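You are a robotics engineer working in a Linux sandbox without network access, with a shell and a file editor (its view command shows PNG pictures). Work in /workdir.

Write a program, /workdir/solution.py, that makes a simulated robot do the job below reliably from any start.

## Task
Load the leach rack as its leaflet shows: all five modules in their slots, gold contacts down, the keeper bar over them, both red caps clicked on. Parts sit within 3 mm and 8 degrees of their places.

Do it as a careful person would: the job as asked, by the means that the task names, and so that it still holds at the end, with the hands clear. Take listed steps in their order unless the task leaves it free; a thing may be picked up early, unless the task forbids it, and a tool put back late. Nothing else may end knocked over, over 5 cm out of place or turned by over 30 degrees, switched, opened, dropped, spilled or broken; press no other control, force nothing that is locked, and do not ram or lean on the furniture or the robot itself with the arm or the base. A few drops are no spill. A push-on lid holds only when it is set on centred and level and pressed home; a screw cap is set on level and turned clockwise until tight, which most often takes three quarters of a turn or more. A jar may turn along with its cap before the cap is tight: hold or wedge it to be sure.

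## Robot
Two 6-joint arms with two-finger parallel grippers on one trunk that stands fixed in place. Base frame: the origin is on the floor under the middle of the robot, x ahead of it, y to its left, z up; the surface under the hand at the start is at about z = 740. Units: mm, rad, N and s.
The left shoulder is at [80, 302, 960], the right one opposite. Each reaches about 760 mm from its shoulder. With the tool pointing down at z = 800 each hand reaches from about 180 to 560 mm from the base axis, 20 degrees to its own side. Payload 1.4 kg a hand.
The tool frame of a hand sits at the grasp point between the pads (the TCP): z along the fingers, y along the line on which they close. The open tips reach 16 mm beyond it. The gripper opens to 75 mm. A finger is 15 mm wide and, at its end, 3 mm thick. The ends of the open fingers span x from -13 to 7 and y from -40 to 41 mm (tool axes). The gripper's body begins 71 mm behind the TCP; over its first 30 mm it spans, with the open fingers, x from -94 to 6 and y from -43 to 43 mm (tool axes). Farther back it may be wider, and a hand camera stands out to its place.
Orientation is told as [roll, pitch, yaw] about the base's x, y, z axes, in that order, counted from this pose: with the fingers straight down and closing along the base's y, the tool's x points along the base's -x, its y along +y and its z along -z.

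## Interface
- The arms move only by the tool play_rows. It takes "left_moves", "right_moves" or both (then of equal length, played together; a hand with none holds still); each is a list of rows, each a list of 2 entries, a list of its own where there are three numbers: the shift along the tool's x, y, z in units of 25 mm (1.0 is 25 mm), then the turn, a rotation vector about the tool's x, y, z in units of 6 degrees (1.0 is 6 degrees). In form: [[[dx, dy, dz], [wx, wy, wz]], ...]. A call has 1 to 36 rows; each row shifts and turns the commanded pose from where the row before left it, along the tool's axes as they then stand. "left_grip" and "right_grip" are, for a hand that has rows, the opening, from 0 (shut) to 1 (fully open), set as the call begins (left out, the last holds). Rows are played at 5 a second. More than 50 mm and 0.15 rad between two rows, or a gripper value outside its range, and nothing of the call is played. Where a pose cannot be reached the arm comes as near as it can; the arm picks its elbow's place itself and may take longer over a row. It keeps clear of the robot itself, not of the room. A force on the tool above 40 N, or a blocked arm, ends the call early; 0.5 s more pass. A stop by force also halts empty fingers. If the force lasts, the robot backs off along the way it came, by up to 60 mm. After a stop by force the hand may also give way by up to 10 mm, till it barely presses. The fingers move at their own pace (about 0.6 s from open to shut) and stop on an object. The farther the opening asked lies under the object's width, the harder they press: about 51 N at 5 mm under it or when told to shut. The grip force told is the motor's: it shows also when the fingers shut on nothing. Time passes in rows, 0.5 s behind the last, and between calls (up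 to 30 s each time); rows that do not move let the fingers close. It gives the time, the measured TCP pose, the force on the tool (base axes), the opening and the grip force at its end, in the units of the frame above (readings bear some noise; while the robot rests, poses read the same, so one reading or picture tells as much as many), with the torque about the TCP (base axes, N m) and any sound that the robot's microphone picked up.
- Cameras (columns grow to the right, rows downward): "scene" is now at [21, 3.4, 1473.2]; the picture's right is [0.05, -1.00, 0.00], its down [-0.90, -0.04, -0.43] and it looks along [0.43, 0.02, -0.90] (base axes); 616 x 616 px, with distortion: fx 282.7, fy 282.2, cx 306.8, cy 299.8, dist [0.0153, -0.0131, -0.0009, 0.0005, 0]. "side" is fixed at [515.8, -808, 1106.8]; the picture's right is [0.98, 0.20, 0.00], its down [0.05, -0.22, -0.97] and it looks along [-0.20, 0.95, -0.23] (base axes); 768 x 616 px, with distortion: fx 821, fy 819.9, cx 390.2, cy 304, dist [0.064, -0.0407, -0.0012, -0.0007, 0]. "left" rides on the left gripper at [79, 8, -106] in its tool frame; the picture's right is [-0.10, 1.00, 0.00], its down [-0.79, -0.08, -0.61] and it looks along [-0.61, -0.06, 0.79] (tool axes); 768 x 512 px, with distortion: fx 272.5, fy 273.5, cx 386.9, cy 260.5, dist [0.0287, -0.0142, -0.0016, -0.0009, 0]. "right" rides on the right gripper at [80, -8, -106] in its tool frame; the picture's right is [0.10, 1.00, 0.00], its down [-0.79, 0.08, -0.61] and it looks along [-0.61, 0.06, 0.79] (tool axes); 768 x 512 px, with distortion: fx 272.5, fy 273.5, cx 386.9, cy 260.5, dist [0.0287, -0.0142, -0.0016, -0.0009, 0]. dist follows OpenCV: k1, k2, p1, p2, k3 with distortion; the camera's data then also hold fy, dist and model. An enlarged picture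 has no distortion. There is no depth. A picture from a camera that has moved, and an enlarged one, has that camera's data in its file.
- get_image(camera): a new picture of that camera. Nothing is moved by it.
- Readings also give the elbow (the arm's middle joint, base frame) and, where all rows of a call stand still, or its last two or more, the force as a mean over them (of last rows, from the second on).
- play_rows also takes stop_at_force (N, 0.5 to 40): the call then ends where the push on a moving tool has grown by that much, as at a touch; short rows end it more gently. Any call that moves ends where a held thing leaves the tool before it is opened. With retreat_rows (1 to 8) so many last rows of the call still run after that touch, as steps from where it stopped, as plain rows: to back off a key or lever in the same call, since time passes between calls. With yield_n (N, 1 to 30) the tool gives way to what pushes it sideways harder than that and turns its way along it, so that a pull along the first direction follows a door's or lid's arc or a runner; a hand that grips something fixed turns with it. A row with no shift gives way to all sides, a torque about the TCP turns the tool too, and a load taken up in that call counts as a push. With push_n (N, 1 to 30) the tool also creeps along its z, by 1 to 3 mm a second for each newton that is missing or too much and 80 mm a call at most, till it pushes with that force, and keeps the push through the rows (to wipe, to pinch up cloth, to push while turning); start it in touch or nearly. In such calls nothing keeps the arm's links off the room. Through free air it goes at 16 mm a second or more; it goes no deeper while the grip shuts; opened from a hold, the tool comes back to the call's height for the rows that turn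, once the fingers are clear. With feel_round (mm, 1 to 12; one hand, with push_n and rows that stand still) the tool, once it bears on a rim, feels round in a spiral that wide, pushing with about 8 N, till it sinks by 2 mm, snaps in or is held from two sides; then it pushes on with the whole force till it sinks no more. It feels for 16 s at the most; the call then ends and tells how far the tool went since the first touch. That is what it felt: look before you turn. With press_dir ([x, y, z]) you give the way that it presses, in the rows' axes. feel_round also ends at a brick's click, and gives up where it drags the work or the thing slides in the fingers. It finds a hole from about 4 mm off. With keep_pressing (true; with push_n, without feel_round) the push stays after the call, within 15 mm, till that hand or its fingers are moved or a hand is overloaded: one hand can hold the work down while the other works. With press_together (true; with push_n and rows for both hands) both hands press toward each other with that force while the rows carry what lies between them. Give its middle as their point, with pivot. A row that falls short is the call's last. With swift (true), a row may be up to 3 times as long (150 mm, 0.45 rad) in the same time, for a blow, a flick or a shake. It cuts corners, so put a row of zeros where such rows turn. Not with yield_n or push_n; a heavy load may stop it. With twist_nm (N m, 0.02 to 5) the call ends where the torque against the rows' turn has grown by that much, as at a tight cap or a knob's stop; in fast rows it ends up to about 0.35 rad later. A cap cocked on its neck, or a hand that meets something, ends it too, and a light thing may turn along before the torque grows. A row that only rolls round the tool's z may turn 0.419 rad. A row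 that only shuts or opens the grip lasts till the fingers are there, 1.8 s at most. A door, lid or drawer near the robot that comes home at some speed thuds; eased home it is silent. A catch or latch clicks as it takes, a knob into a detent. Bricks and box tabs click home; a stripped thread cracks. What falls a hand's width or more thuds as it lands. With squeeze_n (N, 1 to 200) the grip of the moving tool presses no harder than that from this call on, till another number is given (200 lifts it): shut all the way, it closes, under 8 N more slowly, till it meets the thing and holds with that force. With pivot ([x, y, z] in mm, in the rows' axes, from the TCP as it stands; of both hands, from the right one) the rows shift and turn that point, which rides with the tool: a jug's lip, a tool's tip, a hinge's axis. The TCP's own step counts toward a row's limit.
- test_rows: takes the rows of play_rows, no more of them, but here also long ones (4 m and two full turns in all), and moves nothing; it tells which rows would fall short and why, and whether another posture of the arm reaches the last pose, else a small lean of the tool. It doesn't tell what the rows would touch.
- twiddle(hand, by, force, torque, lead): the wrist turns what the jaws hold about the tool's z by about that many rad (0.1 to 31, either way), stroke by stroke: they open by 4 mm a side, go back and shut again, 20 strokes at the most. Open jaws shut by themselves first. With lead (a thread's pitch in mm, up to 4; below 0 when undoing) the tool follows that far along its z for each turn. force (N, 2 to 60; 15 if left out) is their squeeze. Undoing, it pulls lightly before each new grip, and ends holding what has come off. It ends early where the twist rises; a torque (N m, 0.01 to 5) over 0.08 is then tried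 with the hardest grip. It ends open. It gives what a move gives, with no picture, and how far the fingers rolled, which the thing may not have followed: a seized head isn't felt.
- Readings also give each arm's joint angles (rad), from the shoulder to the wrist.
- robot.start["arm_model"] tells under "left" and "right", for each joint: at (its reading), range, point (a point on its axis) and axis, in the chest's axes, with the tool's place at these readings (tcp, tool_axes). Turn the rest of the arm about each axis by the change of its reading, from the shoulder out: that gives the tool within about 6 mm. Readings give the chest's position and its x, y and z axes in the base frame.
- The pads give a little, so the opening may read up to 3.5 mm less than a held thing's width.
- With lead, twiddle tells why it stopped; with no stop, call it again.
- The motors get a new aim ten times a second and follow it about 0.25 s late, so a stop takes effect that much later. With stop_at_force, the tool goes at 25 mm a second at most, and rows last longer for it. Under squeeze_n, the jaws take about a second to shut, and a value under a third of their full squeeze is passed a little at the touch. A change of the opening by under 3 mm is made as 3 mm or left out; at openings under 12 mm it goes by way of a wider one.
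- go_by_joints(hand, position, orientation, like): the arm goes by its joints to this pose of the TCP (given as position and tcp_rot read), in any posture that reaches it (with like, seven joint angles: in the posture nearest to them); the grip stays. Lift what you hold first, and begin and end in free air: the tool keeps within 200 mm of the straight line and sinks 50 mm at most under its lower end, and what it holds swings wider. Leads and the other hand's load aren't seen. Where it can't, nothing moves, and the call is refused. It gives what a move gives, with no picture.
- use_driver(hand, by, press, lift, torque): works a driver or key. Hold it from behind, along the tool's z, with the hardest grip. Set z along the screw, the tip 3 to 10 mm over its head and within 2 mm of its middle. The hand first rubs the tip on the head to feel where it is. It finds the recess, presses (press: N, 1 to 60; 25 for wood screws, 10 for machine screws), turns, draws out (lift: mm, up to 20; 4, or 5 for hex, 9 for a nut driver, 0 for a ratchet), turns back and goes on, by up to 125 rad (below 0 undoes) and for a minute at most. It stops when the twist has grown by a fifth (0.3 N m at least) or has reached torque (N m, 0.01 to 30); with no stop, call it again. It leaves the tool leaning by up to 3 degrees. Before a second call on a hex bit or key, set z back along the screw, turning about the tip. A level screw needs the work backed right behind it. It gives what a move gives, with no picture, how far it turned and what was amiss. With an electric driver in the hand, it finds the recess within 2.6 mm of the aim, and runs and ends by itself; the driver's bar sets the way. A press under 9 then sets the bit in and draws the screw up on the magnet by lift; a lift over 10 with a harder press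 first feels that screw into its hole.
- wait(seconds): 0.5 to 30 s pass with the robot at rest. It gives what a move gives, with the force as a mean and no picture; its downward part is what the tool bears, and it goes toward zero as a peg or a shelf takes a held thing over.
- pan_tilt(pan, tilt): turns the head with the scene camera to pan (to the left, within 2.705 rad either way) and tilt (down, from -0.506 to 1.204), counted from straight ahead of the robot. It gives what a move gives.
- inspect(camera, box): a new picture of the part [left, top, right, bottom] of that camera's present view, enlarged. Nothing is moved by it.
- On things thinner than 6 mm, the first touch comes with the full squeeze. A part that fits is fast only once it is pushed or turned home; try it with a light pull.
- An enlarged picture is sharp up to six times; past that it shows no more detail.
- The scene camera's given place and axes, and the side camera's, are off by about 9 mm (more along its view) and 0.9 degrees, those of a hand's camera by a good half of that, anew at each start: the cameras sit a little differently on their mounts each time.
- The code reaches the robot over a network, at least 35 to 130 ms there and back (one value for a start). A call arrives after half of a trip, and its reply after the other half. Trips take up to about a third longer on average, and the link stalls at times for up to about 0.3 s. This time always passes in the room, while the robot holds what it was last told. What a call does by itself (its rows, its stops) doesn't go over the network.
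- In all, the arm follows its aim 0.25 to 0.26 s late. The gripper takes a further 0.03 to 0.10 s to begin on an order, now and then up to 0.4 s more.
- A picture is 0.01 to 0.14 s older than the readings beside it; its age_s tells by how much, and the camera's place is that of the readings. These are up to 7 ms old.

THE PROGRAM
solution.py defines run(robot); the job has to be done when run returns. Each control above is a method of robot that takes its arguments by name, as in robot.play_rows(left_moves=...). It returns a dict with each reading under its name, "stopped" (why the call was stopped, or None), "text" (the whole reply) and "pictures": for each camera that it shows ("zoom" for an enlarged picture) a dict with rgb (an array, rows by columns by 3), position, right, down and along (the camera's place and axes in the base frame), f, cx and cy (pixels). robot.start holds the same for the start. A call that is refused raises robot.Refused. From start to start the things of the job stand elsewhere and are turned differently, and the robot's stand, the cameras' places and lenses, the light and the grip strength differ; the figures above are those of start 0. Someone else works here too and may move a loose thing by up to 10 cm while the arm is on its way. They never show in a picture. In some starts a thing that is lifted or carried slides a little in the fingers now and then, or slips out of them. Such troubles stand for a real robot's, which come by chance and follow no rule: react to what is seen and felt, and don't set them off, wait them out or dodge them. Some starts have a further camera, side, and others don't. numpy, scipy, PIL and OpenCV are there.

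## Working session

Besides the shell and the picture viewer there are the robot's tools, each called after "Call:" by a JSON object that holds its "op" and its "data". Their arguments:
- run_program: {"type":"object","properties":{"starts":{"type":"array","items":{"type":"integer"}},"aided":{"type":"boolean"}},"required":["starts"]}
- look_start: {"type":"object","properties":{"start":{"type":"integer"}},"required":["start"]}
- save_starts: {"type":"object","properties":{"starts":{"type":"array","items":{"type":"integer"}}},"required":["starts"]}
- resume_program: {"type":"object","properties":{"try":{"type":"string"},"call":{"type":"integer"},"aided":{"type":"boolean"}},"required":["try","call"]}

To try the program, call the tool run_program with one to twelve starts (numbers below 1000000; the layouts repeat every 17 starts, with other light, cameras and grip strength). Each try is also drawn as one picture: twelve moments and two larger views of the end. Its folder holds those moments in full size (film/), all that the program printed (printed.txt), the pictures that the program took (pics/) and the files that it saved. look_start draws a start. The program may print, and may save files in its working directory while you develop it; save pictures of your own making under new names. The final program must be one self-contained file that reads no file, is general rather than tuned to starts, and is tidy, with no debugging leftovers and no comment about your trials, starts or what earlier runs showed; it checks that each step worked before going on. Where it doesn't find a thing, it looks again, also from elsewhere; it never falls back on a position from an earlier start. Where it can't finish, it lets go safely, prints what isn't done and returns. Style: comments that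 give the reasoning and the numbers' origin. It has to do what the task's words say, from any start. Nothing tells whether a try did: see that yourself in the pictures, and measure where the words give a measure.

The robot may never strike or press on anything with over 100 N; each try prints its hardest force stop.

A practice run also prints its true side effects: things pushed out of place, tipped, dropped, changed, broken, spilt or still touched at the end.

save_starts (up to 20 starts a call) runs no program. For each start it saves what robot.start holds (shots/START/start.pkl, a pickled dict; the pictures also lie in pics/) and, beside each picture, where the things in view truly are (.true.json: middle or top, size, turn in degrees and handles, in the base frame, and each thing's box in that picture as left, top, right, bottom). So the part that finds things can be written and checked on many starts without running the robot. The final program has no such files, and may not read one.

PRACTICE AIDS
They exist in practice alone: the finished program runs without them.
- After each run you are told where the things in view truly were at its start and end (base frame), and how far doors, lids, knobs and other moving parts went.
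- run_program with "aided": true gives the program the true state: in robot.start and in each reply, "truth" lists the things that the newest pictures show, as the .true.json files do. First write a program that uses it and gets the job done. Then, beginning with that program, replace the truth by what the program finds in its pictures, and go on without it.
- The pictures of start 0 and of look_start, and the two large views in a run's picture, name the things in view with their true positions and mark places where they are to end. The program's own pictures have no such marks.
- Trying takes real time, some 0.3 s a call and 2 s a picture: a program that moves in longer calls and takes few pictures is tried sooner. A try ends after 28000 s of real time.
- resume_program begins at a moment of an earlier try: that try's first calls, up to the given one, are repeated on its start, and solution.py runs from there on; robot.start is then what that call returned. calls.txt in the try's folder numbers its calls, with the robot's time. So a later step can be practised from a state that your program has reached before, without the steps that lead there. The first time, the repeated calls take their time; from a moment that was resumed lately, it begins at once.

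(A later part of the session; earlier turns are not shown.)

View /workdir/runs/035_start802/film.png

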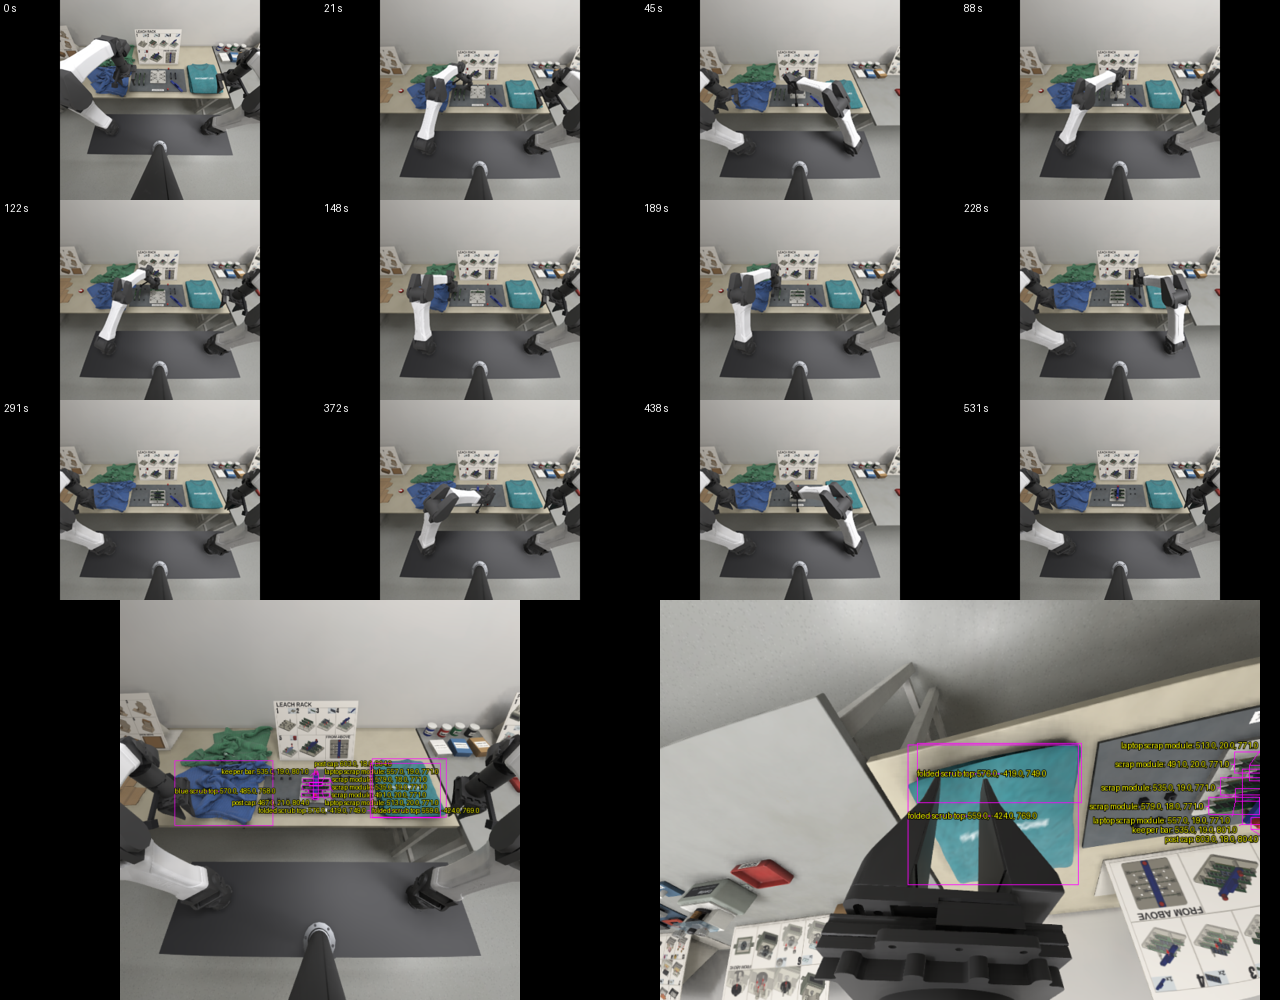

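Call:
{"op": "run_program", "data": {"starts": [812,813,814,815,816,817,818,819,824,827,829,830]}}

```text
start 812: the program ran to its end; ended at 401 s after 231 calls; force stops 0; side effects: none; picture: runs/036_start812/film.png
truly, at the start (base frame, mm): scrap module middle [390.0, 105.0, 764.0], turned 0.0 degrees; laptop scrap module middle [430.0, -160.0, 763.0], turned 0.0 degrees; scrap module middle [390.0, 150.0, 764.0], turned 0.0 degrees; laptop scrap module middle [430.0, -205.0, 763.0], turned 0.0 degrees; scrap module middle [390.0, 195.0, 764.0], turned 0.0 degrees; keeper bar middle [420.0, -262.0, 762.0], turned -90.0 degrees; post cap middle [286.0, -151.0, 756.0], turned -66.0 degrees; post cap middle [237.0, -111.0, 748.0], turned 97.0 degrees; rack kit board middle [390.0, -30.0, 749.0], turned -90.0 degrees; leach rack middle [420.0, -30.0, 776.0], turned -90.0 degrees; blue scrub top middle [420.0, 435.0, 758.0], its own corners (two of the hem, then the upper outer ends) [[337.0, 631.0, 742.0], [204.0, 280.0, 741.0], [513.0, 214.0, 741.0], [481.0, 713.0, 747.0]], the middle of its top edge [535.0, 436.0, 752.0], 38% lying open; leach rack leaflet middle [661.0, -12.0, 873.0], turned -89.0 degrees
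truly, at the end (base frame, mm): scrap module middle [464.0, -30.0, 772.0], turned 90.0 degrees; laptop scrap module middle [442.0, -30.0, 772.0], turned 90.0 degrees; scrap module middle [420.0, -30.0, 772.0], turned -90.0 degrees; laptop scrap module middle [398.0, -30.0, 772.0], turned 90.0 degrees; scrap module middle [376.0, -30.0, 772.0], turned -90.0 degrees; keeper bar middle [420.0, -31.0, 802.0], turned -90.0 degrees; post cap middle [488.0, -30.0, 804.0], turned -136.0 degrees; post cap middle [352.0, -30.0, 804.0], turned -139.0 degrees; folded scrub top middle [409.0, -474.0, 769.0], turned -89.0 degrees; folded scrub top middle [426.0, -469.0, 749.0], turned -91.0 degrees; blue scrub top middle [420.0, 435.0, 758.0], its own corners (two of the hem, then the upper outer ends) [[337.0, 631.0, 742.0], [204.0, 280.0, 741.0], [512.0, 214.0, 740.0], [481.0, 713.0, 747.0]], the middle of its top edge [535.0, 436.0, 752.0], 38% lying open
The rack is loaded: five modules, the keeper bar and both caps.

start 813: the program ran to its end; ended at 385 s after 228 calls; force stops 0; side effects: none; picture: runs/036_start813/film.png
truly, at the start (base frame, mm): scrap module middle [440.0, 5.0, 764.0], turned 0.0 degrees; laptop scrap module middle [480.0, -260.0, 763.0], turned 0.0 degrees; scrap module middle [440.0, 50.0, 764.0], turned 0.0 degrees; laptop scrap module middle [480.0, -305.0, 763.0], turned 0.0 degrees; scrap module middle [440.0, 95.0, 764.0], turned 0.0 degrees; keeper bar middle [470.0, -362.0, 762.0], turned -90.0 degrees; post cap middle [329.0, 43.0, 757.0], turned -137.0 degrees; post cap middle [551.0, -309.0, 756.0], turned -28.0 degrees; folded scrub top middle [459.0, -574.0, 769.0], turned -89.0 degrees; folded scrub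 top middle [476.0, -569.0, 749.0], turned -91.0 degrees; blue scrub top middle [470.0, 335.0, 758.0], its own corners (two of the hem, then the upper outer ends) [[387.0, 531.0, 742.0], [254.0, 180.0, 741.0], [563.0, 114.0, 741.0], [531.0, 613.0, 747.0]], the middle of its top edge [585.0, 335.0, 752.0], 38% lying open; rack kit board middle [440.0, -130.0, 749.0], turned -90.0 degrees; leach rack middle [470.0, -130.0, 776.0], turned -90.0 degrees
truly, at the end (base frame, mm): scrap module middle [514.0, -130.0, 772.0], turned 90.0 degrees; laptop scrap module middle [448.0, -131.0, 772.0], turned 90.0 degrees; scrap module middle [470.0, -130.0, 772.0], turned 90.0 degrees; laptop scrap module middle [492.0, -131.0, 772.0], turned 90.0 degrees; scrap module middle [426.0, -130.0, 772.0], turned 90.0 degrees; keeper bar middle [471.0, -131.0, 802.0], turned -90.0 degrees; post cap middle [538.0, -130.0, 804.0], turned 158.0 degrees; post cap middle [402.0, -130.0, 804.0], turned -5.0 degrees; folded scrub top middle [459.0, -574.0, 769.0], turned -89.0 degrees; blue scrub top middle [470.0, 335.0, 758.0], its own corners (two of the hem, then the upper outer ends) [[387.0, 531.0, 742.0], [254.0, 180.0, 741.0], [563.0, 114.0, 740.0], [531.0, 613.0, 747.0]], the middle of its top edge [585.0, 335.0, 752.0], 38% lying open; folded scrub top middle [476.0, -569.0, 749.0], turned -91.0 degrees; rack kit board middle [440.0, -130.0, 750.0], turned -90.0 degrees; leach rack middle [470.0, -130.0, 777.0], turned -90.0 degrees
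Trying again: the keeper bar is not where it was.
The rack is loaded: five modules, the keeper bar and both caps.

start 814: the program ran to its end; ended at 405 s after 234 calls; force stops 0; side effects: none; picture: runs/036_start814/film.png
truly, at the start (base frame, mm): scrap module middle [440.0, 205.0, 764.0], turned 0.0 degrees; laptop scrap module middle [480.0, -60.0, 763.0], turned 0.0 degrees; scrap module middle [440.0, 250.0, 764.0], turned 0.0 degrees; laptop scrap module middle [480.0, -105.0, 763.0], turned 0.0 degrees; scrap module middle [440.0, 295.0, 764.0], turned 0.0 degrees; keeper bar middle [470.0, -162.0, 762.0], turned -90.0 degrees; post cap middle [412.0, -41.0, 756.0], turned -77.0 degrees; post cap middle [350.0, 1.0, 756.0], turned -84.0 degrees; folded scrub top middle [459.0, -374.0, 769.0], turned -89.0 degrees; folded scrub top middle [476.0, -369.0, 749.0], turned -91.0 degrees; rack kit board middle [440.0, 70.0, 749.0], turned -90.0 degrees; leach rack middle [470.0, 70.0, 776.0], turned -90.0 degrees; blue scrub top middle [470.0, 535.0, 758.0], its own corners (two of the hem, then the upper outer ends) [[387.0, 731.0, 742.0], [254.0, 380.0, 741.0], [562.0, 314.0, 741.0], [531.0, 813.0, 747.0]], the middle of its top edge [585.0, 536.0, 752.0], 38% lying open
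truly, at the end (base frame, mm): scrap module middle [514.0, 69.0, 771.0], turned -90.0 degrees; laptop scrap module middle [492.0, 71.0, 771.0], turned -90.0 degrees; scrap module middle [470.0, 70.0, 771.0], turned -90.0 degrees; laptop scrap module middle [448.0, 69.0, 771.0], turned 90.0 degrees; scrap module middle [426.0, 69.0, 771.0], turned -90.0 degrees; keeper bar middle [470.0, 70.0, 801.0], turned -90.0 degrees; post cap middle [402.0, 70.0, 804.0], turned -74.0 degrees; post cap middle [538.0, 70.0, 804.0], turned -138.0 degrees; folded scrub top middle [459.0, -374.0, 769.0], turned -89.0 degrees; blue scrub top middle [470.0, 535.0, 758.0], its own corners (two of the hem, then the upper outer ends) [[387.0, 731.0, 742.0], [254.0, 380.0, 741.0], [561.0, 314.0, 740.0], [531.0, 813.0, 747.0]], the middle of its top edge [585.0, 536.0, 752.0], 38% lying open; folded scrub top middle [476.0, -369.0, 749.0], turned -91.0 degrees; rack kit board middle [440.0, 70.0, 749.0], turned -90.0 degrees
Trying again: the left arm was stopped: stopped in row 5 (left hand): the held thing left the tool; the commanded pose is now the measured one.
Trying again: the fingers missed the keeper bar.
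The rack is loaded: five modules, the keeper bar and both caps.

start 815: the program ran to its end; ended at 377 s after 221 calls; force stops 0; side effects: none; picture: runs/036_start815/film.png
truly, at the start (base frame, mm): scrap module middle [390.0, 155.0, 764.0], turned 0.0 degrees; laptop scrap module middle [430.0, -110.0, 763.0], turned 0.0 degrees; scrap module middle [390.0, 200.0, 764.0], turned 0.0 degrees; laptop scrap module middle [430.0, -155.0, 763.0], turned 0.0 degrees; scrap module middle [390.0, 245.0, 764.0], turned 0.0 degrees; keeper bar middle [420.0, -212.0, 762.0], turned -90.0 degrees; post cap middle [292.0, 11.0, 756.0], turned -36.0 degrees; post cap middle [408.0, -79.0, 756.0], turned 70.0 degrees; rack kit board middle [390.0, 20.0, 749.0], turned -90.0 degrees; leach rack middle [420.0, 20.0, 776.0], turned -90.0 degrees; blue scrub top middle [420.0, 485.0, 758.0], its own corners (two of the hem, then the upper outer ends) [[337.0, 681.0, 742.0], [204.0, 330.0, 741.0], [513.0, 264.0, 741.0], [481.0, 763.0, 747.0]], the middle of its top edge [535.0, 486.0, 752.0], 38% lying open; leach rack leaflet middle [661.0, 16.0, 873.0], turned -90.0 degrees
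truly, at the end (base frame, mm): scrap module middle [464.0, 20.0, 771.0], turned -90.0 degrees; laptop scrap module middle [398.0, 20.0, 771.0], turned 90.0 degrees; scrap module middle [420.0, 19.0, 771.0], turned -90.0 degrees; laptop scrap module middle [442.0, 20.0, 771.0], turned 90.0 degrees; scrap module middle [376.0, 21.0, 771.0], turned -90.0 degrees; keeper bar middle [421.0, 20.0, 801.0], turned -90.0 degrees; post cap middle [488.0, 20.0, 804.0], turned 54.0 degrees; post cap middle [352.0, 20.0, 804.0], turned 75.0 degrees; folded scrub top middle [409.0, -424.0, 769.0], turned -89.0 degrees; blue scrub top middle [420.0, 485.0, 758.0], its own corners (two of the hem, then the upper outer ends) [[337.0, 681.0, 742.0], [204.0, 330.0, 741.0], [511.0, 263.0, 740.0], [481.0, 763.0, 747.0]], the middle of its top edge [535.0, 486.0, 752.0], 38% lying open; folded scrub top middle [426.0, -419.0, 749.0], turned -91.0 degrees; green scrub top middle [667.0, 505.0, 757.0], its own corners (two of the hem, then the upper outer ends) [[889.0, 312.0, 742.0], [825.0, 689.0, 742.0], [561.0, 778.0, 747.0], [575.0, 301.0, 744.0]], the middle of its top edge [552.0, 515.0, 742.0], 37% lying open
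The rack is loaded: five modules, the keeper bar and both caps.

start 816: the program ran to its end; ended at 351 s after 204 calls; force stops 0; side effects: none; picture: runs/036_start816/film.png
truly, at the start (base frame, mm): scrap module middle [390.0, 205.0, 764.0], turned 0.0 degrees; laptop scrap module middle [430.0, -60.0, 763.0], turned 0.0 degrees; scrap module middle [390.0, 250.0, 764.0], turned 0.0 degrees; laptop scrap module middle [430.0, -105.0, 763.0], turned 0.0 degrees; scrap module middle [390.0, 295.0, 764.0], turned 0.0 degrees; keeper bar middle [275.0, -80.0, 762.0], turned -7.0 degrees; post cap middle [358.0, -68.0, 756.0], turned 126.0 degrees; post cap middle [308.0, 134.0, 757.0], turned 171.0 degrees; folded scrub top middle [409.0, -374.0, 769.0], turned -89.0 degrees; folded scrub top middle [426.0, -369.0, 749.0], turned -91.0 degrees; rack kit board middle [390.0, 70.0, 749.0], turned -90.0 degrees; leach rack middle [420.0, 70.0, 776.0], turned -90.0 degrees; blue scrub top middle [420.0, 535.0, 758.0], its own corners (two of the hem, then the upper outer ends) [[337.0, 731.0, 742.0], [204.0, 380.0, 741.0], [513.0, 314.0, 741.0], [481.0, 813.0, 747.0]], the middle of its top edge [535.0, 535.0, 752.0], 38% lying open
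truly, at the end (base frame, mm): scrap module middle [464.0, 70.0, 772.0], turned -90.0 degrees; laptop scrap module middle [442.0, 70.0, 772.0], turned -90.0 degrees; scrap module middle [420.0, 70.0, 772.0], turned -90.0 degrees; laptop scrap module middle [398.0, 69.0, 772.0], turned 90.0 degrees; scrap module middle [376.0, 70.0, 772.0], turned -90.0 degrees; keeper bar middle [420.0, 70.0, 802.0], turned 90.0 degrees; post cap middle [488.0, 70.0, 804.0], turned 166.0 degrees; post cap middle [352.0, 70.0, 804.0], turned -113.0 degrees; folded scrub top middle [409.0, -374.0, 769.0], turned -89.0 degrees; blue scrub top middle [420.0, 535.0, 758.0], its own corners (two of the hem, then the upper outer ends) [[337.0, 731.0, 742.0], [204.0, 380.0, 741.0], [512.0, 313.0, 740.0], [481.0, 813.0, 747.0]], the middle of its top edge [535.0, 535.0, 752.0], 38% lying open; folded scrub top middle [426.0, -369.0, 749.0], turned -91.0 degrees; rack kit board middle [390.0, 70.0, 750.0], turned -90.0 degrees; leach rack middle [420.0, 70.0, 777.0], turned -90.0 degrees; green scrub top middle [667.0, 554.0, 757.0], its own corners (two of the hem, then the upper outer ends) [[889.0, 362.0, 742.0], [825.0, 738.0, 742.0], [562.0, 827.0, 747.0], [575.0, 350.0, 744.0]], the middle of its top edge [552.0, 564.0, 742.0], 37% lying open
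The rack is loaded: five modules, the keeper bar and both caps.

start 817: the program ran to its end; ended at 465 s after 263 calls; force stops 0; side effects: none; picture: runs/036_start817/film.png
truly, at the start (base frame, mm): scrap module middle [490.0, 55.0, 764.0], turned 0.0 degrees; laptop scrap module middle [530.0, -210.0, 763.0], turned 0.0 degrees; scrap module middle [490.0, 100.0, 764.0], turned 0.0 degrees; laptop scrap module middle [530.0, -255.0, 763.0], turned 0.0 degrees; scrap module middle [490.0, 145.0, 764.0], turned 0.0 degrees; keeper bar middle [343.0, -215.0, 760.0], turned 23.0 degrees; post cap middle [643.0, -287.0, 748.0], turned -87.0 degrees; post cap middle [445.0, -289.0, 756.0], turned -164.0 degrees; rack kit board middle [490.0, -80.0, 749.0], turned -90.0 degrees; folded scrub top middle [509.0, -524.0, 769.0], turned -89.0 degrees; leach rack middle [520.0, -80.0, 776.0], turned -90.0 degrees; folded scrub top middle [526.0, -519.0, 749.0], turned -91.0 degrees; blue scrub top middle [520.0, 385.0, 758.0], its own corners (two of the hem, then the upper outer ends) [[437.0, 581.0, 742.0], [304.0, 230.0, 741.0], [613.0, 164.0, 741.0], [581.0, 663.0, 747.0]], the middle of its top edge [635.0, 385.0, 752.0], 38% lying open
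truly, at the end (base frame, mm): scrap module middle [500.0, 19.0, 754.0], turned 9.0 degrees; laptop scrap module middle [530.0, -210.0, 763.0], turned 0.0 degrees; scrap module middle [564.0, -80.0, 771.0], turned 90.0 degrees; laptop scrap module middle [530.0, -255.0, 763.0], turned 0.0 degrees; scrap module middle [520.0, -80.0, 771.0], turned -90.0 degrees; keeper bar middle [343.0, -215.0, 760.0], turned 23.0 degrees; post cap middle [643.0, -287.0, 748.0], turned -87.0 degrees; post cap middle [445.0, -289.0, 756.0], turned -164.0 degrees; folded scrub top middle [509.0, -524.0, 769.0], turned -89.0 degrees; blue scrub top middle [520.0, 385.0, 758.0], its own corners (two of the hem, then the upper outer ends) [[437.0, 581.0, 742.0], [304.0, 230.0, 741.0], [613.0, 164.0, 741.0], [581.0, 663.0, 747.0]], the middle of its top edge [635.0, 385.0, 752.0], 38% lying open; folded scrub top middle [526.0, -519.0, 749.0], turned -91.0 degrees
Trying again: the right arm was stopped: stopped in row 12 (right hand): the held thing left the tool; the commanded pose is now the measured one.
Trying again: the long module is not where it was.
Trying again: no long module is to be seen.
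Trying again: the fingers missed the long module.
Trying again: the fingers missed the long module.
Trying again: the fingers missed the long module.
Trying again: the fingers missed the long module.
Trying again: the long module is not where it was.
Not finished: no long module is to be seen. Not in place: 1 x long module, 2 x short module, 1 x keeper bar, 2 x cap

start 818: the program ran to its end; ended at 372 s after 207 calls; force stops 0; side effects: none; picture: runs/036_start818/film.png
truly, at the start (base frame, mm): scrap module middle [440.0, 105.0, 764.0], turned 0.0 degrees; laptop scrap module middle [480.0, -160.0, 763.0], turned 0.0 degrees; scrap module middle [440.0, 150.0, 764.0], turned 0.0 degrees; laptop scrap module middle [480.0, -205.0, 763.0], turned 0.0 degrees; scrap module middle [440.0, 195.0, 764.0], turned 0.0 degrees; keeper bar middle [470.0, -262.0, 762.0], turned -90.0 degrees; post cap middle [355.0, 33.0, 757.0], turned 178.0 degrees; post cap middle [321.0, -119.0, 756.0], turned 122.0 degrees; rack kit board middle [440.0, -30.0, 749.0], turned -90.0 degrees; leach rack middle [470.0, -30.0, 776.0], turned -90.0 degrees; blue scrub top middle [470.0, 435.0, 758.0], its own corners (two of the hem, then the upper outer ends) [[387.0, 631.0, 742.0], [254.0, 280.0, 741.0], [563.0, 214.0, 741.0], [531.0, 713.0, 747.0]], the middle of its top edge [585.0, 435.0, 752.0], 38% lying open; leach rack leaflet middle [729.0, -45.0, 873.0], turned -86.0 degrees; folded scrub top middle [459.0, -474.0, 769.0], turned -89.0 degrees
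truly, at the end (base frame, mm): scrap module middle [514.0, -31.0, 772.0], turned 90.0 degrees; laptop scrap module middle [492.0, -31.0, 772.0], turned 90.0 degrees; scrap module middle [470.0, -30.0, 772.0], turned -90.0 degrees; laptop scrap module middle [448.0, -30.0, 772.0], turned 90.0 degrees; scrap module middle [426.0, -31.0, 772.0], turned -90.0 degrees; keeper bar middle [471.0, -30.0, 802.0], turned -90.0 degrees; post cap middle [538.0, -30.0, 804.0], turned -153.0 degrees; post cap middle [402.0, -30.0, 804.0], turned 67.0 degrees; folded scrub top middle [459.0, -474.0, 769.0], turned -89.0 degrees; folded scrub top middle [476.0, -469.0, 749.0], turned -91.0 degrees; blue scrub top middle [470.0, 435.0, 758.0], its own corners (two of the hem, then the upper outer ends) [[387.0, 631.0, 742.0], [254.0, 280.0, 741.0], [563.0, 214.0, 740.0], [531.0, 713.0, 747.0]], the middle of its top edge [585.0, 435.0, 752.0], 38% lying open
The rack is loaded: five modules, the keeper bar and both caps.

start 819: the program ran to its end; ended at 471 s after 266 calls; force stops 0; side effects: none; picture: runs/036_start819/film.png
truly, at the start (base frame, mm): scrap module middle [540.0, 155.0, 764.0], turned 0.0 degrees; laptop scrap module middle [580.0, -110.0, 763.0], turned 0.0 degrees; scrap module middle [540.0, 200.0, 764.0], turned 0.0 degrees; laptop scrap module middle [580.0, -155.0, 763.0], turned 0.0 degrees; scrap module middle [540.0, 245.0, 764.0], turned 0.0 degrees; keeper bar middle [462.0, -157.0, 762.0], turned -50.0 degrees; post cap middle [424.0, -73.0, 756.0], turned 140.0 degrees; post cap middle [669.0, -88.0, 756.0], turned -89.0 degrees; folded scrub top middle [559.0, -424.0, 769.0], turned -89.0 degrees; folded scrub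 top middle [576.0, -419.0, 749.0], turned -91.0 degrees; rack kit board middle [540.0, 20.0, 749.0], turned -90.0 degrees; leach rack middle [570.0, 20.0, 776.0], turned -90.0 degrees
truly, at the end (base frame, mm): scrap module middle [580.0, 20.0, 772.0], turned -91.0 degrees; laptop scrap module middle [558.0, 20.0, 772.0], turned 90.0 degrees; scrap module middle [492.0, 22.0, 772.0], turned -90.0 degrees; laptop scrap module middle [514.0, 22.0, 772.0], turned 90.0 degrees; scrap module middle [536.0, 21.0, 772.0], turned -90.0 degrees; keeper bar middle [536.0, 21.0, 802.0], turned -90.0 degrees; post cap middle [604.0, 21.0, 804.0], turned 141.0 degrees; post cap middle [468.0, 22.0, 804.0], turned -113.0 degrees; folded scrub top middle [559.0, -424.0, 769.0], turned -89.0 degrees; blue scrub top middle [570.0, 485.0, 758.0], its own corners (two of the hem, then the upper outer ends) [[487.0, 681.0, 742.0], [354.0, 330.0, 741.0], [662.0, 264.0, 740.0], [631.0, 763.0, 747.0]], the middle of its top edge [685.0, 486.0, 752.0], 38% lying open; folded scrub top middle [576.0, -419.0, 749.0], turned -91.0 degrees
The rack is loaded: five modules, the keeper bar and both caps.

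start 824: the program ran to its end; ended at 383 s after 226 calls; force stops 0; side effects: none; picture: runs/036_start824/film.png
truly, at the start (base frame, mm): scrap module middle [440.0, 205.0, 764.0], turned 0.0 degrees; laptop scrap module middle [480.0, -60.0, 763.0], turned 0.0 degrees; scrap module middle [440.0, 250.0, 764.0], turned 0.0 degrees; laptop scrap module middle [480.0, -105.0, 763.0], turned 0.0 degrees; scrap module middle [440.0, 295.0, 764.0], turned 0.0 degrees; keeper bar middle [303.0, 108.0, 762.0], turned -139.0 degrees; post cap middle [539.0, 208.0, 757.0], turned 136.0 degrees; post cap middle [565.0, -58.0, 756.0], turned 44.0 degrees; folded scrub top middle [459.0, -374.0, 769.0], turned -89.0 degrees; folded scrub top middle [476.0, -369.0, 749.0], turned -91.0 degrees; blue scrub top middle [470.0, 535.0, 758.0], its own corners (two of the hem, then the upper outer ends) [[387.0, 731.0, 742.0], [254.0, 380.0, 741.0], [563.0, 314.0, 741.0], [531.0, 813.0, 747.0]], the middle of its top edge [585.0, 535.0, 752.0], 38% lying open; rack kit board middle [440.0, 70.0, 749.0], turned -90.0 degrees; leach rack middle [470.0, 70.0, 776.0], turned -90.0 degrees
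truly, at the end (base frame, mm): scrap module middle [515.0, 70.0, 771.0], turned -90.0 degrees; laptop scrap module middle [493.0, 70.0, 771.0], turned -90.0 degrees; scrap module middle [471.0, 69.0, 771.0], turned -90.0 degrees; laptop scrap module middle [448.0, 70.0, 771.0], turned 90.0 degrees; scrap module middle [427.0, 70.0, 771.0], turned -90.0 degrees; keeper bar middle [471.0, 70.0, 801.0], turned -90.0 degrees; post cap middle [538.0, 70.0, 804.0], turned 118.0 degrees; post cap middle [402.0, 70.0, 804.0], turned 43.0 degrees; folded scrub top middle [459.0, -374.0, 769.0], turned -89.0 degrees; blue scrub top middle [470.0, 535.0, 758.0], its own corners (two of the hem, then the upper outer ends) [[387.0, 731.0, 742.0], [254.0, 380.0, 741.0], [561.0, 313.0, 740.0], [531.0, 813.0, 747.0]], the middle of its top edge [585.0, 535.0, 752.0], 38% lying open; folded scrub top middle [476.0, -369.0, 749.0], turned -91.0 degrees
Trying again: the cap is not where it was.
The rack is loaded: five modules, the keeper bar and both caps.

start 827: the program ran to its end; ended at 395 s after 219 calls; force stops 0; side effects: none; picture: runs/036_start827/film.png
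truly, at the start (base frame, mm): scrap module middle [490.0, 105.0, 764.0], turned 0.0 degrees; laptop scrap module middle [530.0, -160.0, 763.0], turned 0.0 degrees; scrap module middle [490.0, 150.0, 764.0], turned 0.0 degrees; laptop scrap module middle [530.0, -205.0, 763.0], turned 0.0 degrees; scrap module middle [490.0, 195.0, 764.0], turned 0.0 degrees; keeper bar middle [356.0, -128.0, 762.0], turned 15.0 degrees; post cap middle [457.0, -200.0, 756.0], turned 125.0 degrees; post cap middle [340.0, -261.0, 748.0], turned -123.0 degrees; folded scrub top middle [509.0, -474.0, 769.0], turned -89.0 degrees; folded scrub top middle [526.0, -469.0, 749.0], turned -91.0 degrees; rack kit board middle [490.0, -30.0, 749.0], turned -90.0 degrees; leach rack middle [520.0, -30.0, 776.0], turned -90.0 degrees; blue scrub top middle [520.0, 435.0, 758.0], its own corners (two of the hem, then the upper outer ends) [[437.0, 631.0, 742.0], [304.0, 280.0, 741.0], [613.0, 214.0, 741.0], [581.0, 713.0, 747.0]], the middle of its top edge [635.0, 435.0, 752.0], 38% lying open
truly, at the end (base frame, mm): scrap module middle [531.0, -32.0, 772.0], turned 90.0 degrees; laptop scrap module middle [466.0, -32.0, 772.0], turned 90.0 degrees; scrap module middle [488.0, -32.0, 772.0], turned -90.0 degrees; laptop scrap module middle [509.0, -32.0, 772.0], turned 90.0 degrees; scrap module middle [443.0, -32.0, 772.0], turned -90.0 degrees; keeper bar middle [488.0, -33.0, 802.0], turned -90.0 degrees; post cap middle [555.0, -32.0, 804.0], turned 53.0 degrees; post cap middle [419.0, -32.0, 804.0], turned -74.0 degrees; folded scrub top middle [509.0, -474.0, 769.0], turned -89.0 degrees; blue scrub top middle [520.0, 435.0, 758.0], its own corners (two of the hem, then the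 upper outer ends) [[437.0, 631.0, 742.0], [304.0, 280.0, 741.0], [612.0, 214.0, 741.0], [581.0, 713.0, 747.0]], the middle of its top edge [635.0, 435.0, 752.0], 38% lying open; folded scrub top middle [526.0, -469.0, 749.0], turned -91.0 degrees
The rack is loaded: five modules, the keeper bar and both caps.

start 829: the program ran to its end; ended at 377 s after 210 calls; force stops 0; side effects: none; picture: runs/036_start829/film.png
truly, at the start (base frame, mm): scrap module middle [390.0, 105.0, 764.0], turned 0.0 degrees; laptop scrap module middle [430.0, -160.0, 763.0], turned 0.0 degrees; scrap module middle [390.0, 150.0, 764.0], turned 0.0 degrees; laptop scrap module middle [430.0, -205.0, 763.0], turned 0.0 degrees; scrap module middle [390.0, 195.0, 764.0], turned 0.0 degrees; keeper bar middle [420.0, -262.0, 762.0], turned -90.0 degrees; post cap middle [286.0, -151.0, 756.0], turned -66.0 degrees; post cap middle [237.0, -111.0, 748.0], turned 97.0 degrees; rack kit board middle [390.0, -30.0, 749.0], turned -90.0 degrees; leach rack middle [420.0, -30.0, 776.0], turned -90.0 degrees; blue scrub top middle [420.0, 435.0, 758.0], its own corners (two of the hem, then the upper outer ends) [[337.0, 631.0, 742.0], [204.0, 280.0, 741.0], [513.0, 214.0, 741.0], [481.0, 713.0, 747.0]], the middle of its top edge [535.0, 435.0, 752.0], 38% lying open; leach rack leaflet middle [661.0, -13.0, 873.0], turned -89.0 degrees
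truly, at the end (base frame, mm): scrap module middle [464.0, -30.0, 772.0], turned 90.0 degrees; laptop scrap module middle [442.0, -31.0, 772.0], turned 90.0 degrees; scrap module middle [420.0, -30.0, 772.0], turned -90.0 degrees; laptop scrap module middle [398.0, -30.0, 772.0], turned 90.0 degrees; scrap module middle [376.0, -30.0, 772.0], turned -90.0 degrees; keeper bar middle [421.0, -30.0, 802.0], turned -90.0 degrees; post cap middle [488.0, -30.0, 804.0], turned -152.0 degrees; post cap middle [352.0, -30.0, 804.0], turned 112.0 degrees; folded scrub top middle [409.0, -474.0, 769.0], turned -89.0 degrees; folded scrub top middle [426.0, -469.0, 749.0], turned -91.0 degrees; blue scrub top middle [420.0, 435.0, 758.0], its own corners (two of the hem, then the upper outer ends) [[337.0, 631.0, 742.0], [204.0, 280.0, 741.0], [513.0, 214.0, 740.0], [481.0, 713.0, 747.0]], the middle of its top edge [535.0, 435.0, 752.0], 38% lying open
The rack is loaded: five modules, the keeper bar and both caps.

start 830: the program ran to its end; ended at 375 s after 214 calls; force stops 0; side effects: none; picture: runs/036_start830/film.png
truly, at the start (base frame, mm): scrap module middle [440.0, 5.0, 764.0], turned 0.0 degrees; laptop scrap module middle [480.0, -260.0, 763.0], turned 0.0 degrees; scrap module middle [440.0, 50.0, 764.0], turned 0.0 degrees; laptop scrap module middle [480.0, -305.0, 763.0], turned 0.0 degrees; scrap module middle [440.0, 95.0, 764.0], turned 0.0 degrees; keeper bar middle [470.0, -362.0, 762.0], turned -90.0 degrees; post cap middle [329.0, 43.0, 757.0], turned -137.0 degrees; post cap middle [551.0, -309.0, 756.0], turned -28.0 degrees; rack kit board middle [440.0, -130.0, 749.0], turned -90.0 degrees; leach rack middle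 [470.0, -130.0, 776.0], turned -90.0 degrees; blue scrub top middle [470.0, 335.0, 758.0], its own corners (two of the hem, then the upper outer ends) [[387.0, 531.0, 742.0], [254.0, 180.0, 741.0], [563.0, 114.0, 741.0], [531.0, 613.0, 747.0]], the middle of its top edge [585.0, 335.0, 752.0], 38% lying open; leach rack leaflet middle [696.0, -132.0, 873.0], turned -92.0 degrees
truly, at the end (base frame, mm): scrap module middle [514.0, -131.0, 772.0], turned 90.0 degrees; laptop scrap module middle [448.0, -131.0, 772.0], turned 90.0 degrees; scrap module middle [470.0, -131.0, 772.0], turned 90.0 degrees; laptop scrap module middle [492.0, -131.0, 772.0], turned 90.0 degrees; scrap module middle [426.0, -131.0, 772.0], turned 90.0 degrees; keeper bar middle [471.0, -131.0, 802.0], turned -90.0 degrees; post cap middle [538.0, -130.0, 804.0], turned 159.0 degrees; post cap middle [402.0, -130.0, 804.0], turned 1.0 degrees; folded scrub top middle [459.0, -574.0, 769.0], turned -89.0 degrees; blue scrub top middle [470.0, 335.0, 758.0], its own corners (two of the hem, then the upper outer ends) [[387.0, 531.0, 742.0], [254.0, 180.0, 741.0], [562.0, 113.0, 740.0], [531.0, 613.0, 747.0]], the middle of its top edge [585.0, 335.0, 752.0], 38% lying open; folded scrub top middle [476.0, -569.0, 749.0], turned -91.0 degrees; rack kit board middle [440.0, -130.0, 750.0], turned -90.0 degrees; leach rack middle [470.0, -130.0, 777.0], turned -90.0 degrees
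The rack is loaded: five modules, the keeper bar and both caps.
```

```bash
cd /workdir; head -c 600 runs/036_start817/calls.txt; echo; grep -n -i "stop\|heard\|left the" runs/036_start817/calls.txt | head; ls runs/036_start817/pics | sed -n '28,75p' | grep png | tr '\n' ' '; sed -n 95,135p runs/036_start817/calls.txt | cut -c1-140
```

```text
1 3.2 s play_rows
2 5.2 s play_rows
3 6.4 s pan_tilt
4 6.4 s get_image
5 6.5 s inspect
6 6.6 s inspect
7 13.5 s play_rows
8 13.5 s get_image
9 19.0 s play_rows
10 19.0 s get_image
11 23.9 s play_rows
12 23.9 s get_image
13 27.7 s play_rows
14 27.8 s get_image
15 32.9 s play_rows
16 32.9 s get_image
17 40.9 s play_rows
18 46.0 s play_rows
19 46.1 s get_image
20 51.2 s play_rows
21 51.3 s get_image
22 56.0 s play_rows
23 56.0 s get_image
24 60.7 s play_rows
25 60.8 s get_image
26 66.8 s play_rows
27 66.9 s get_image
28 73.2 s play_rows
29 73.2 s get_image
30 81.6 s play_rows
31 81.6 s inspect
32
029_right.png 031_right.png 034_right.png 037_right.png 040_right.png 043_zoom.png 044_zoom.png 045_zoom.png 046_zoom.png 047_zoom.png 048_zoom.png 051_zoom.png 053_zoom.png 061_zoom.png 062_zoom.png 063_zoom.png 064_zoom.png 067_zoom.png 069_zoom.png 072_zoom.png 073_zoom.png 074_zoom.png 075_zoom.png 076_zoom.png 95 200.2 s play_rows
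96 207.6 s play_rows
97 207.7 s inspect
98 207.8 s inspect
99 210.6 s play_rows
100 210.7 s inspect
101 210.7 s inspect
102 213.8 s play_rows
103 213.9 s inspect
104 214.0 s inspect
105 215.8 s play_rows
106 215.9 s inspect
107 216.0 s inspect
108 217.3 s play_rows
109 219.1 s play_rows
110 220.8 s play_rows
111 225.8 s play_rows
112 225.9 s inspect
113 231.2 s play_rows
114 231.2 s inspect
115 233.3 s play_rows
116 233.4 s inspect
117 234.4 s play_rows
118 240.6 s play_rows
119 240.7 s inspect
120 240.8 s inspect
121 243.6 s play_rows
122 243.7 s inspect
123 243.7 s inspect
124 245.6 s play_rows
125 245.7 s inspect
126 245.7 s inspect
127 247.1 s play_rows
128 248.1 s play_rows
129 249.9 s play_rows
130 256.9 s play_rows
131 256.9 s inspect
132 257.2 s inspect
133 258.1 s inspect
134 258.3 s inspect
135 258.6 s inspect
```

View /workdir/runs/036_start817/film.png

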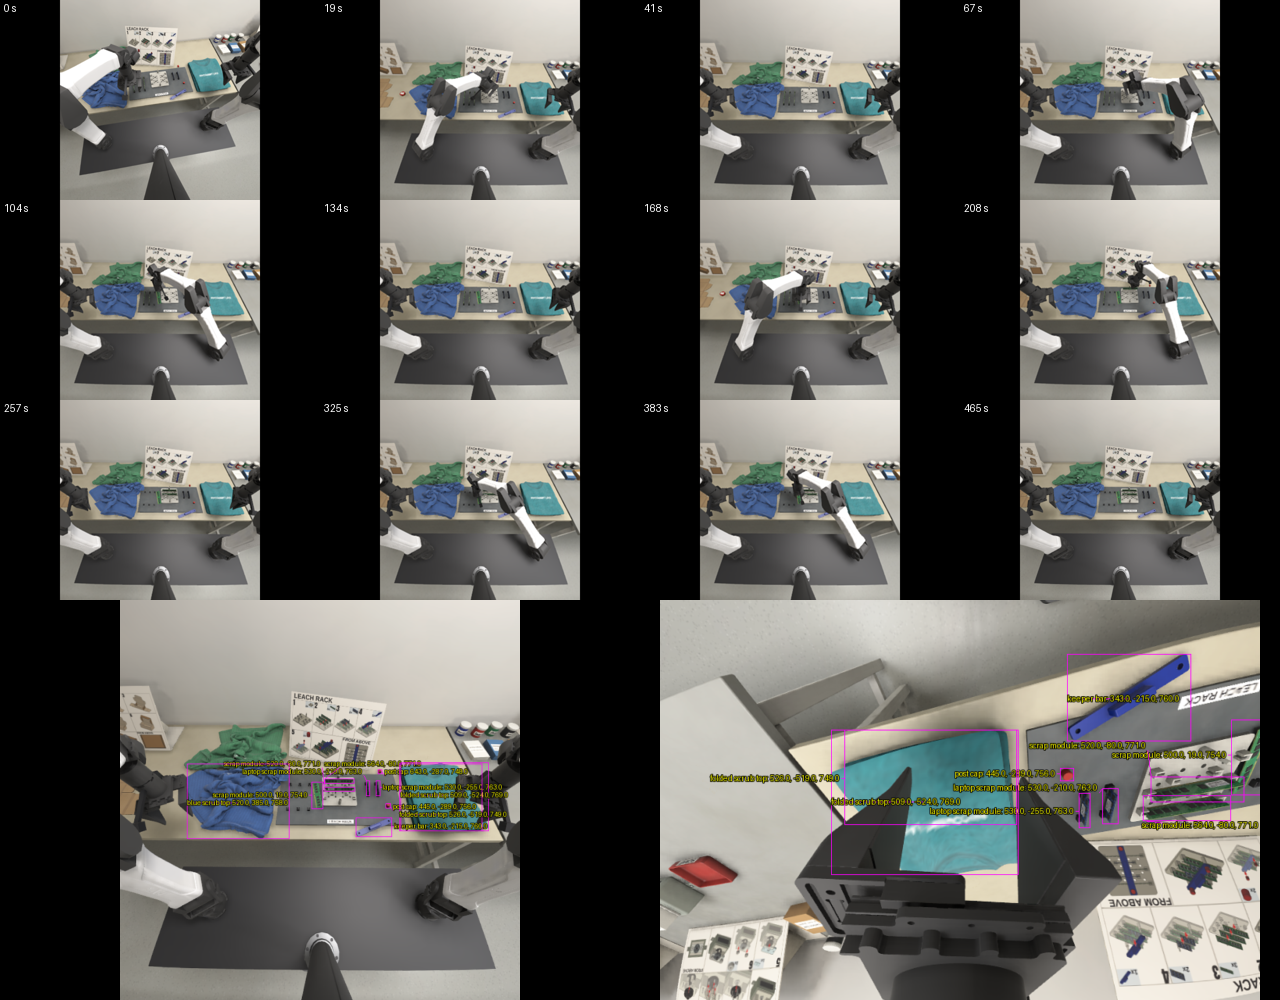

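```bash
cd /workdir && cat mont.py; ls runs/036_start817/pics | grep png | wc -l; ls runs/036_start817/pics | grep png | sed -n '1,200p' | tr '\n' ' ' | sed 's/.png//g; s/_zoom/z/g' | cut -c1-900; sed -n 34,56p runs/036_start817/calls.txt | tr '\n' ';'
```

```text
import sys,cv2,numpy as np
def mont(out,files,cols=2,w=None):
    ims=[cv2.imread(f) if isinstance(f,str) else f for f in files]
    if w: ims=[cv2.resize(i,(w,int(i.shape[0]*w/i.shape[1])),interpolation=cv2.INTER_AREA if w<i.shape[1] else cv2.INTER_CUBIC) for i in ims]
    H=max(i.shape[0] for i in ims);W=max(i.shape[1] for i in ims)
    rows=(len(ims)+cols-1)//cols
    M=np.zeros((rows*H,cols*W,3),np.uint8)
    for k,i in enumerate(ims):
        M[k//cols*H:k//cols*H+i.shape[0],k%cols*W:k%cols*W+i.shape[1]]=i
    cv2.imwrite(out,M)
if __name__=='__main__':
    mont(sys.argv[1],sys.argv[4:],int(sys.argv[2]),int(sys.argv[3]) or None)
163
000_left 000_right 000_scene 000_side 005_scene 006z 007z 010_left 013_left 015_left 018_left 021_left 026_right 029_right 031_right 034_right 037_right 040_right 043z 044z 045z 046z 047z 048z 051z 053z 061z 062z 063z 064z 067z 069z 072z 073z 074z 075z 076z 077z 078z 079z 080z 081z 082z 083z 084z 085z 086z 087z 088z 089z 092_right 095_right 097_right 100_right 104_left 106_left 108_left 111_left 115z 117z 121z 122z 124z 125z 127z 128z 130z 131z 137z 140z 142z 145z 146z 149z 150z 152z 153z 159z 160z 161z 162z 163z 164z 165z 166z 167z 168z 169z 170z 171z 172z 173z 174z 175z 176z 178_right 181_right 183_right 185_right 189_left 191_left 193_left 195_left 198z 199z 200z 201z 203z 205z 207z 209z 214z 215z 216z 217z 219z 222z 226z 227z 228z 229z 232z 234z 236z 240z 241z 242z 243z 246z 248z 252z 253z 254z 255z 257z 260z 262z 264z 265z 266z 267z 268z 269z 270z 271z 272z 273z 274z 275z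 276z 277z 
34 82.9 s inspect;35 83.8 s inspect;36 84.3 s inspect;37 96.9 s play_rows;38 97.0 s inspect;39 99.1 s play_rows;40 99.2 s inspect;41 100.2 s play_rows;42 103.6 s play_rows;43 104.4 s go_by_joints;44 110.0 s play_rows;45 110.8 s go_by_joints;46 110.8 s inspect;47 111.1 s inspect;48 112.1 s inspect;49 112.5 s inspect;50 124.8 s play_rows;51 124.9 s inspect;52 127.0 s play_rows;53 127.2 s inspect;54 133.9 s play_rows;55 133.9 s inspect;56 134.2 s inspect;
```

```bash
cd /workdir/runs/036_start817/pics && python /workdir/mont.py /workdir/v/a.png 2 640 053_zoom.png 061_zoom.png 067_zoom.png 203_zoom.png
```

```text
(no output)
```

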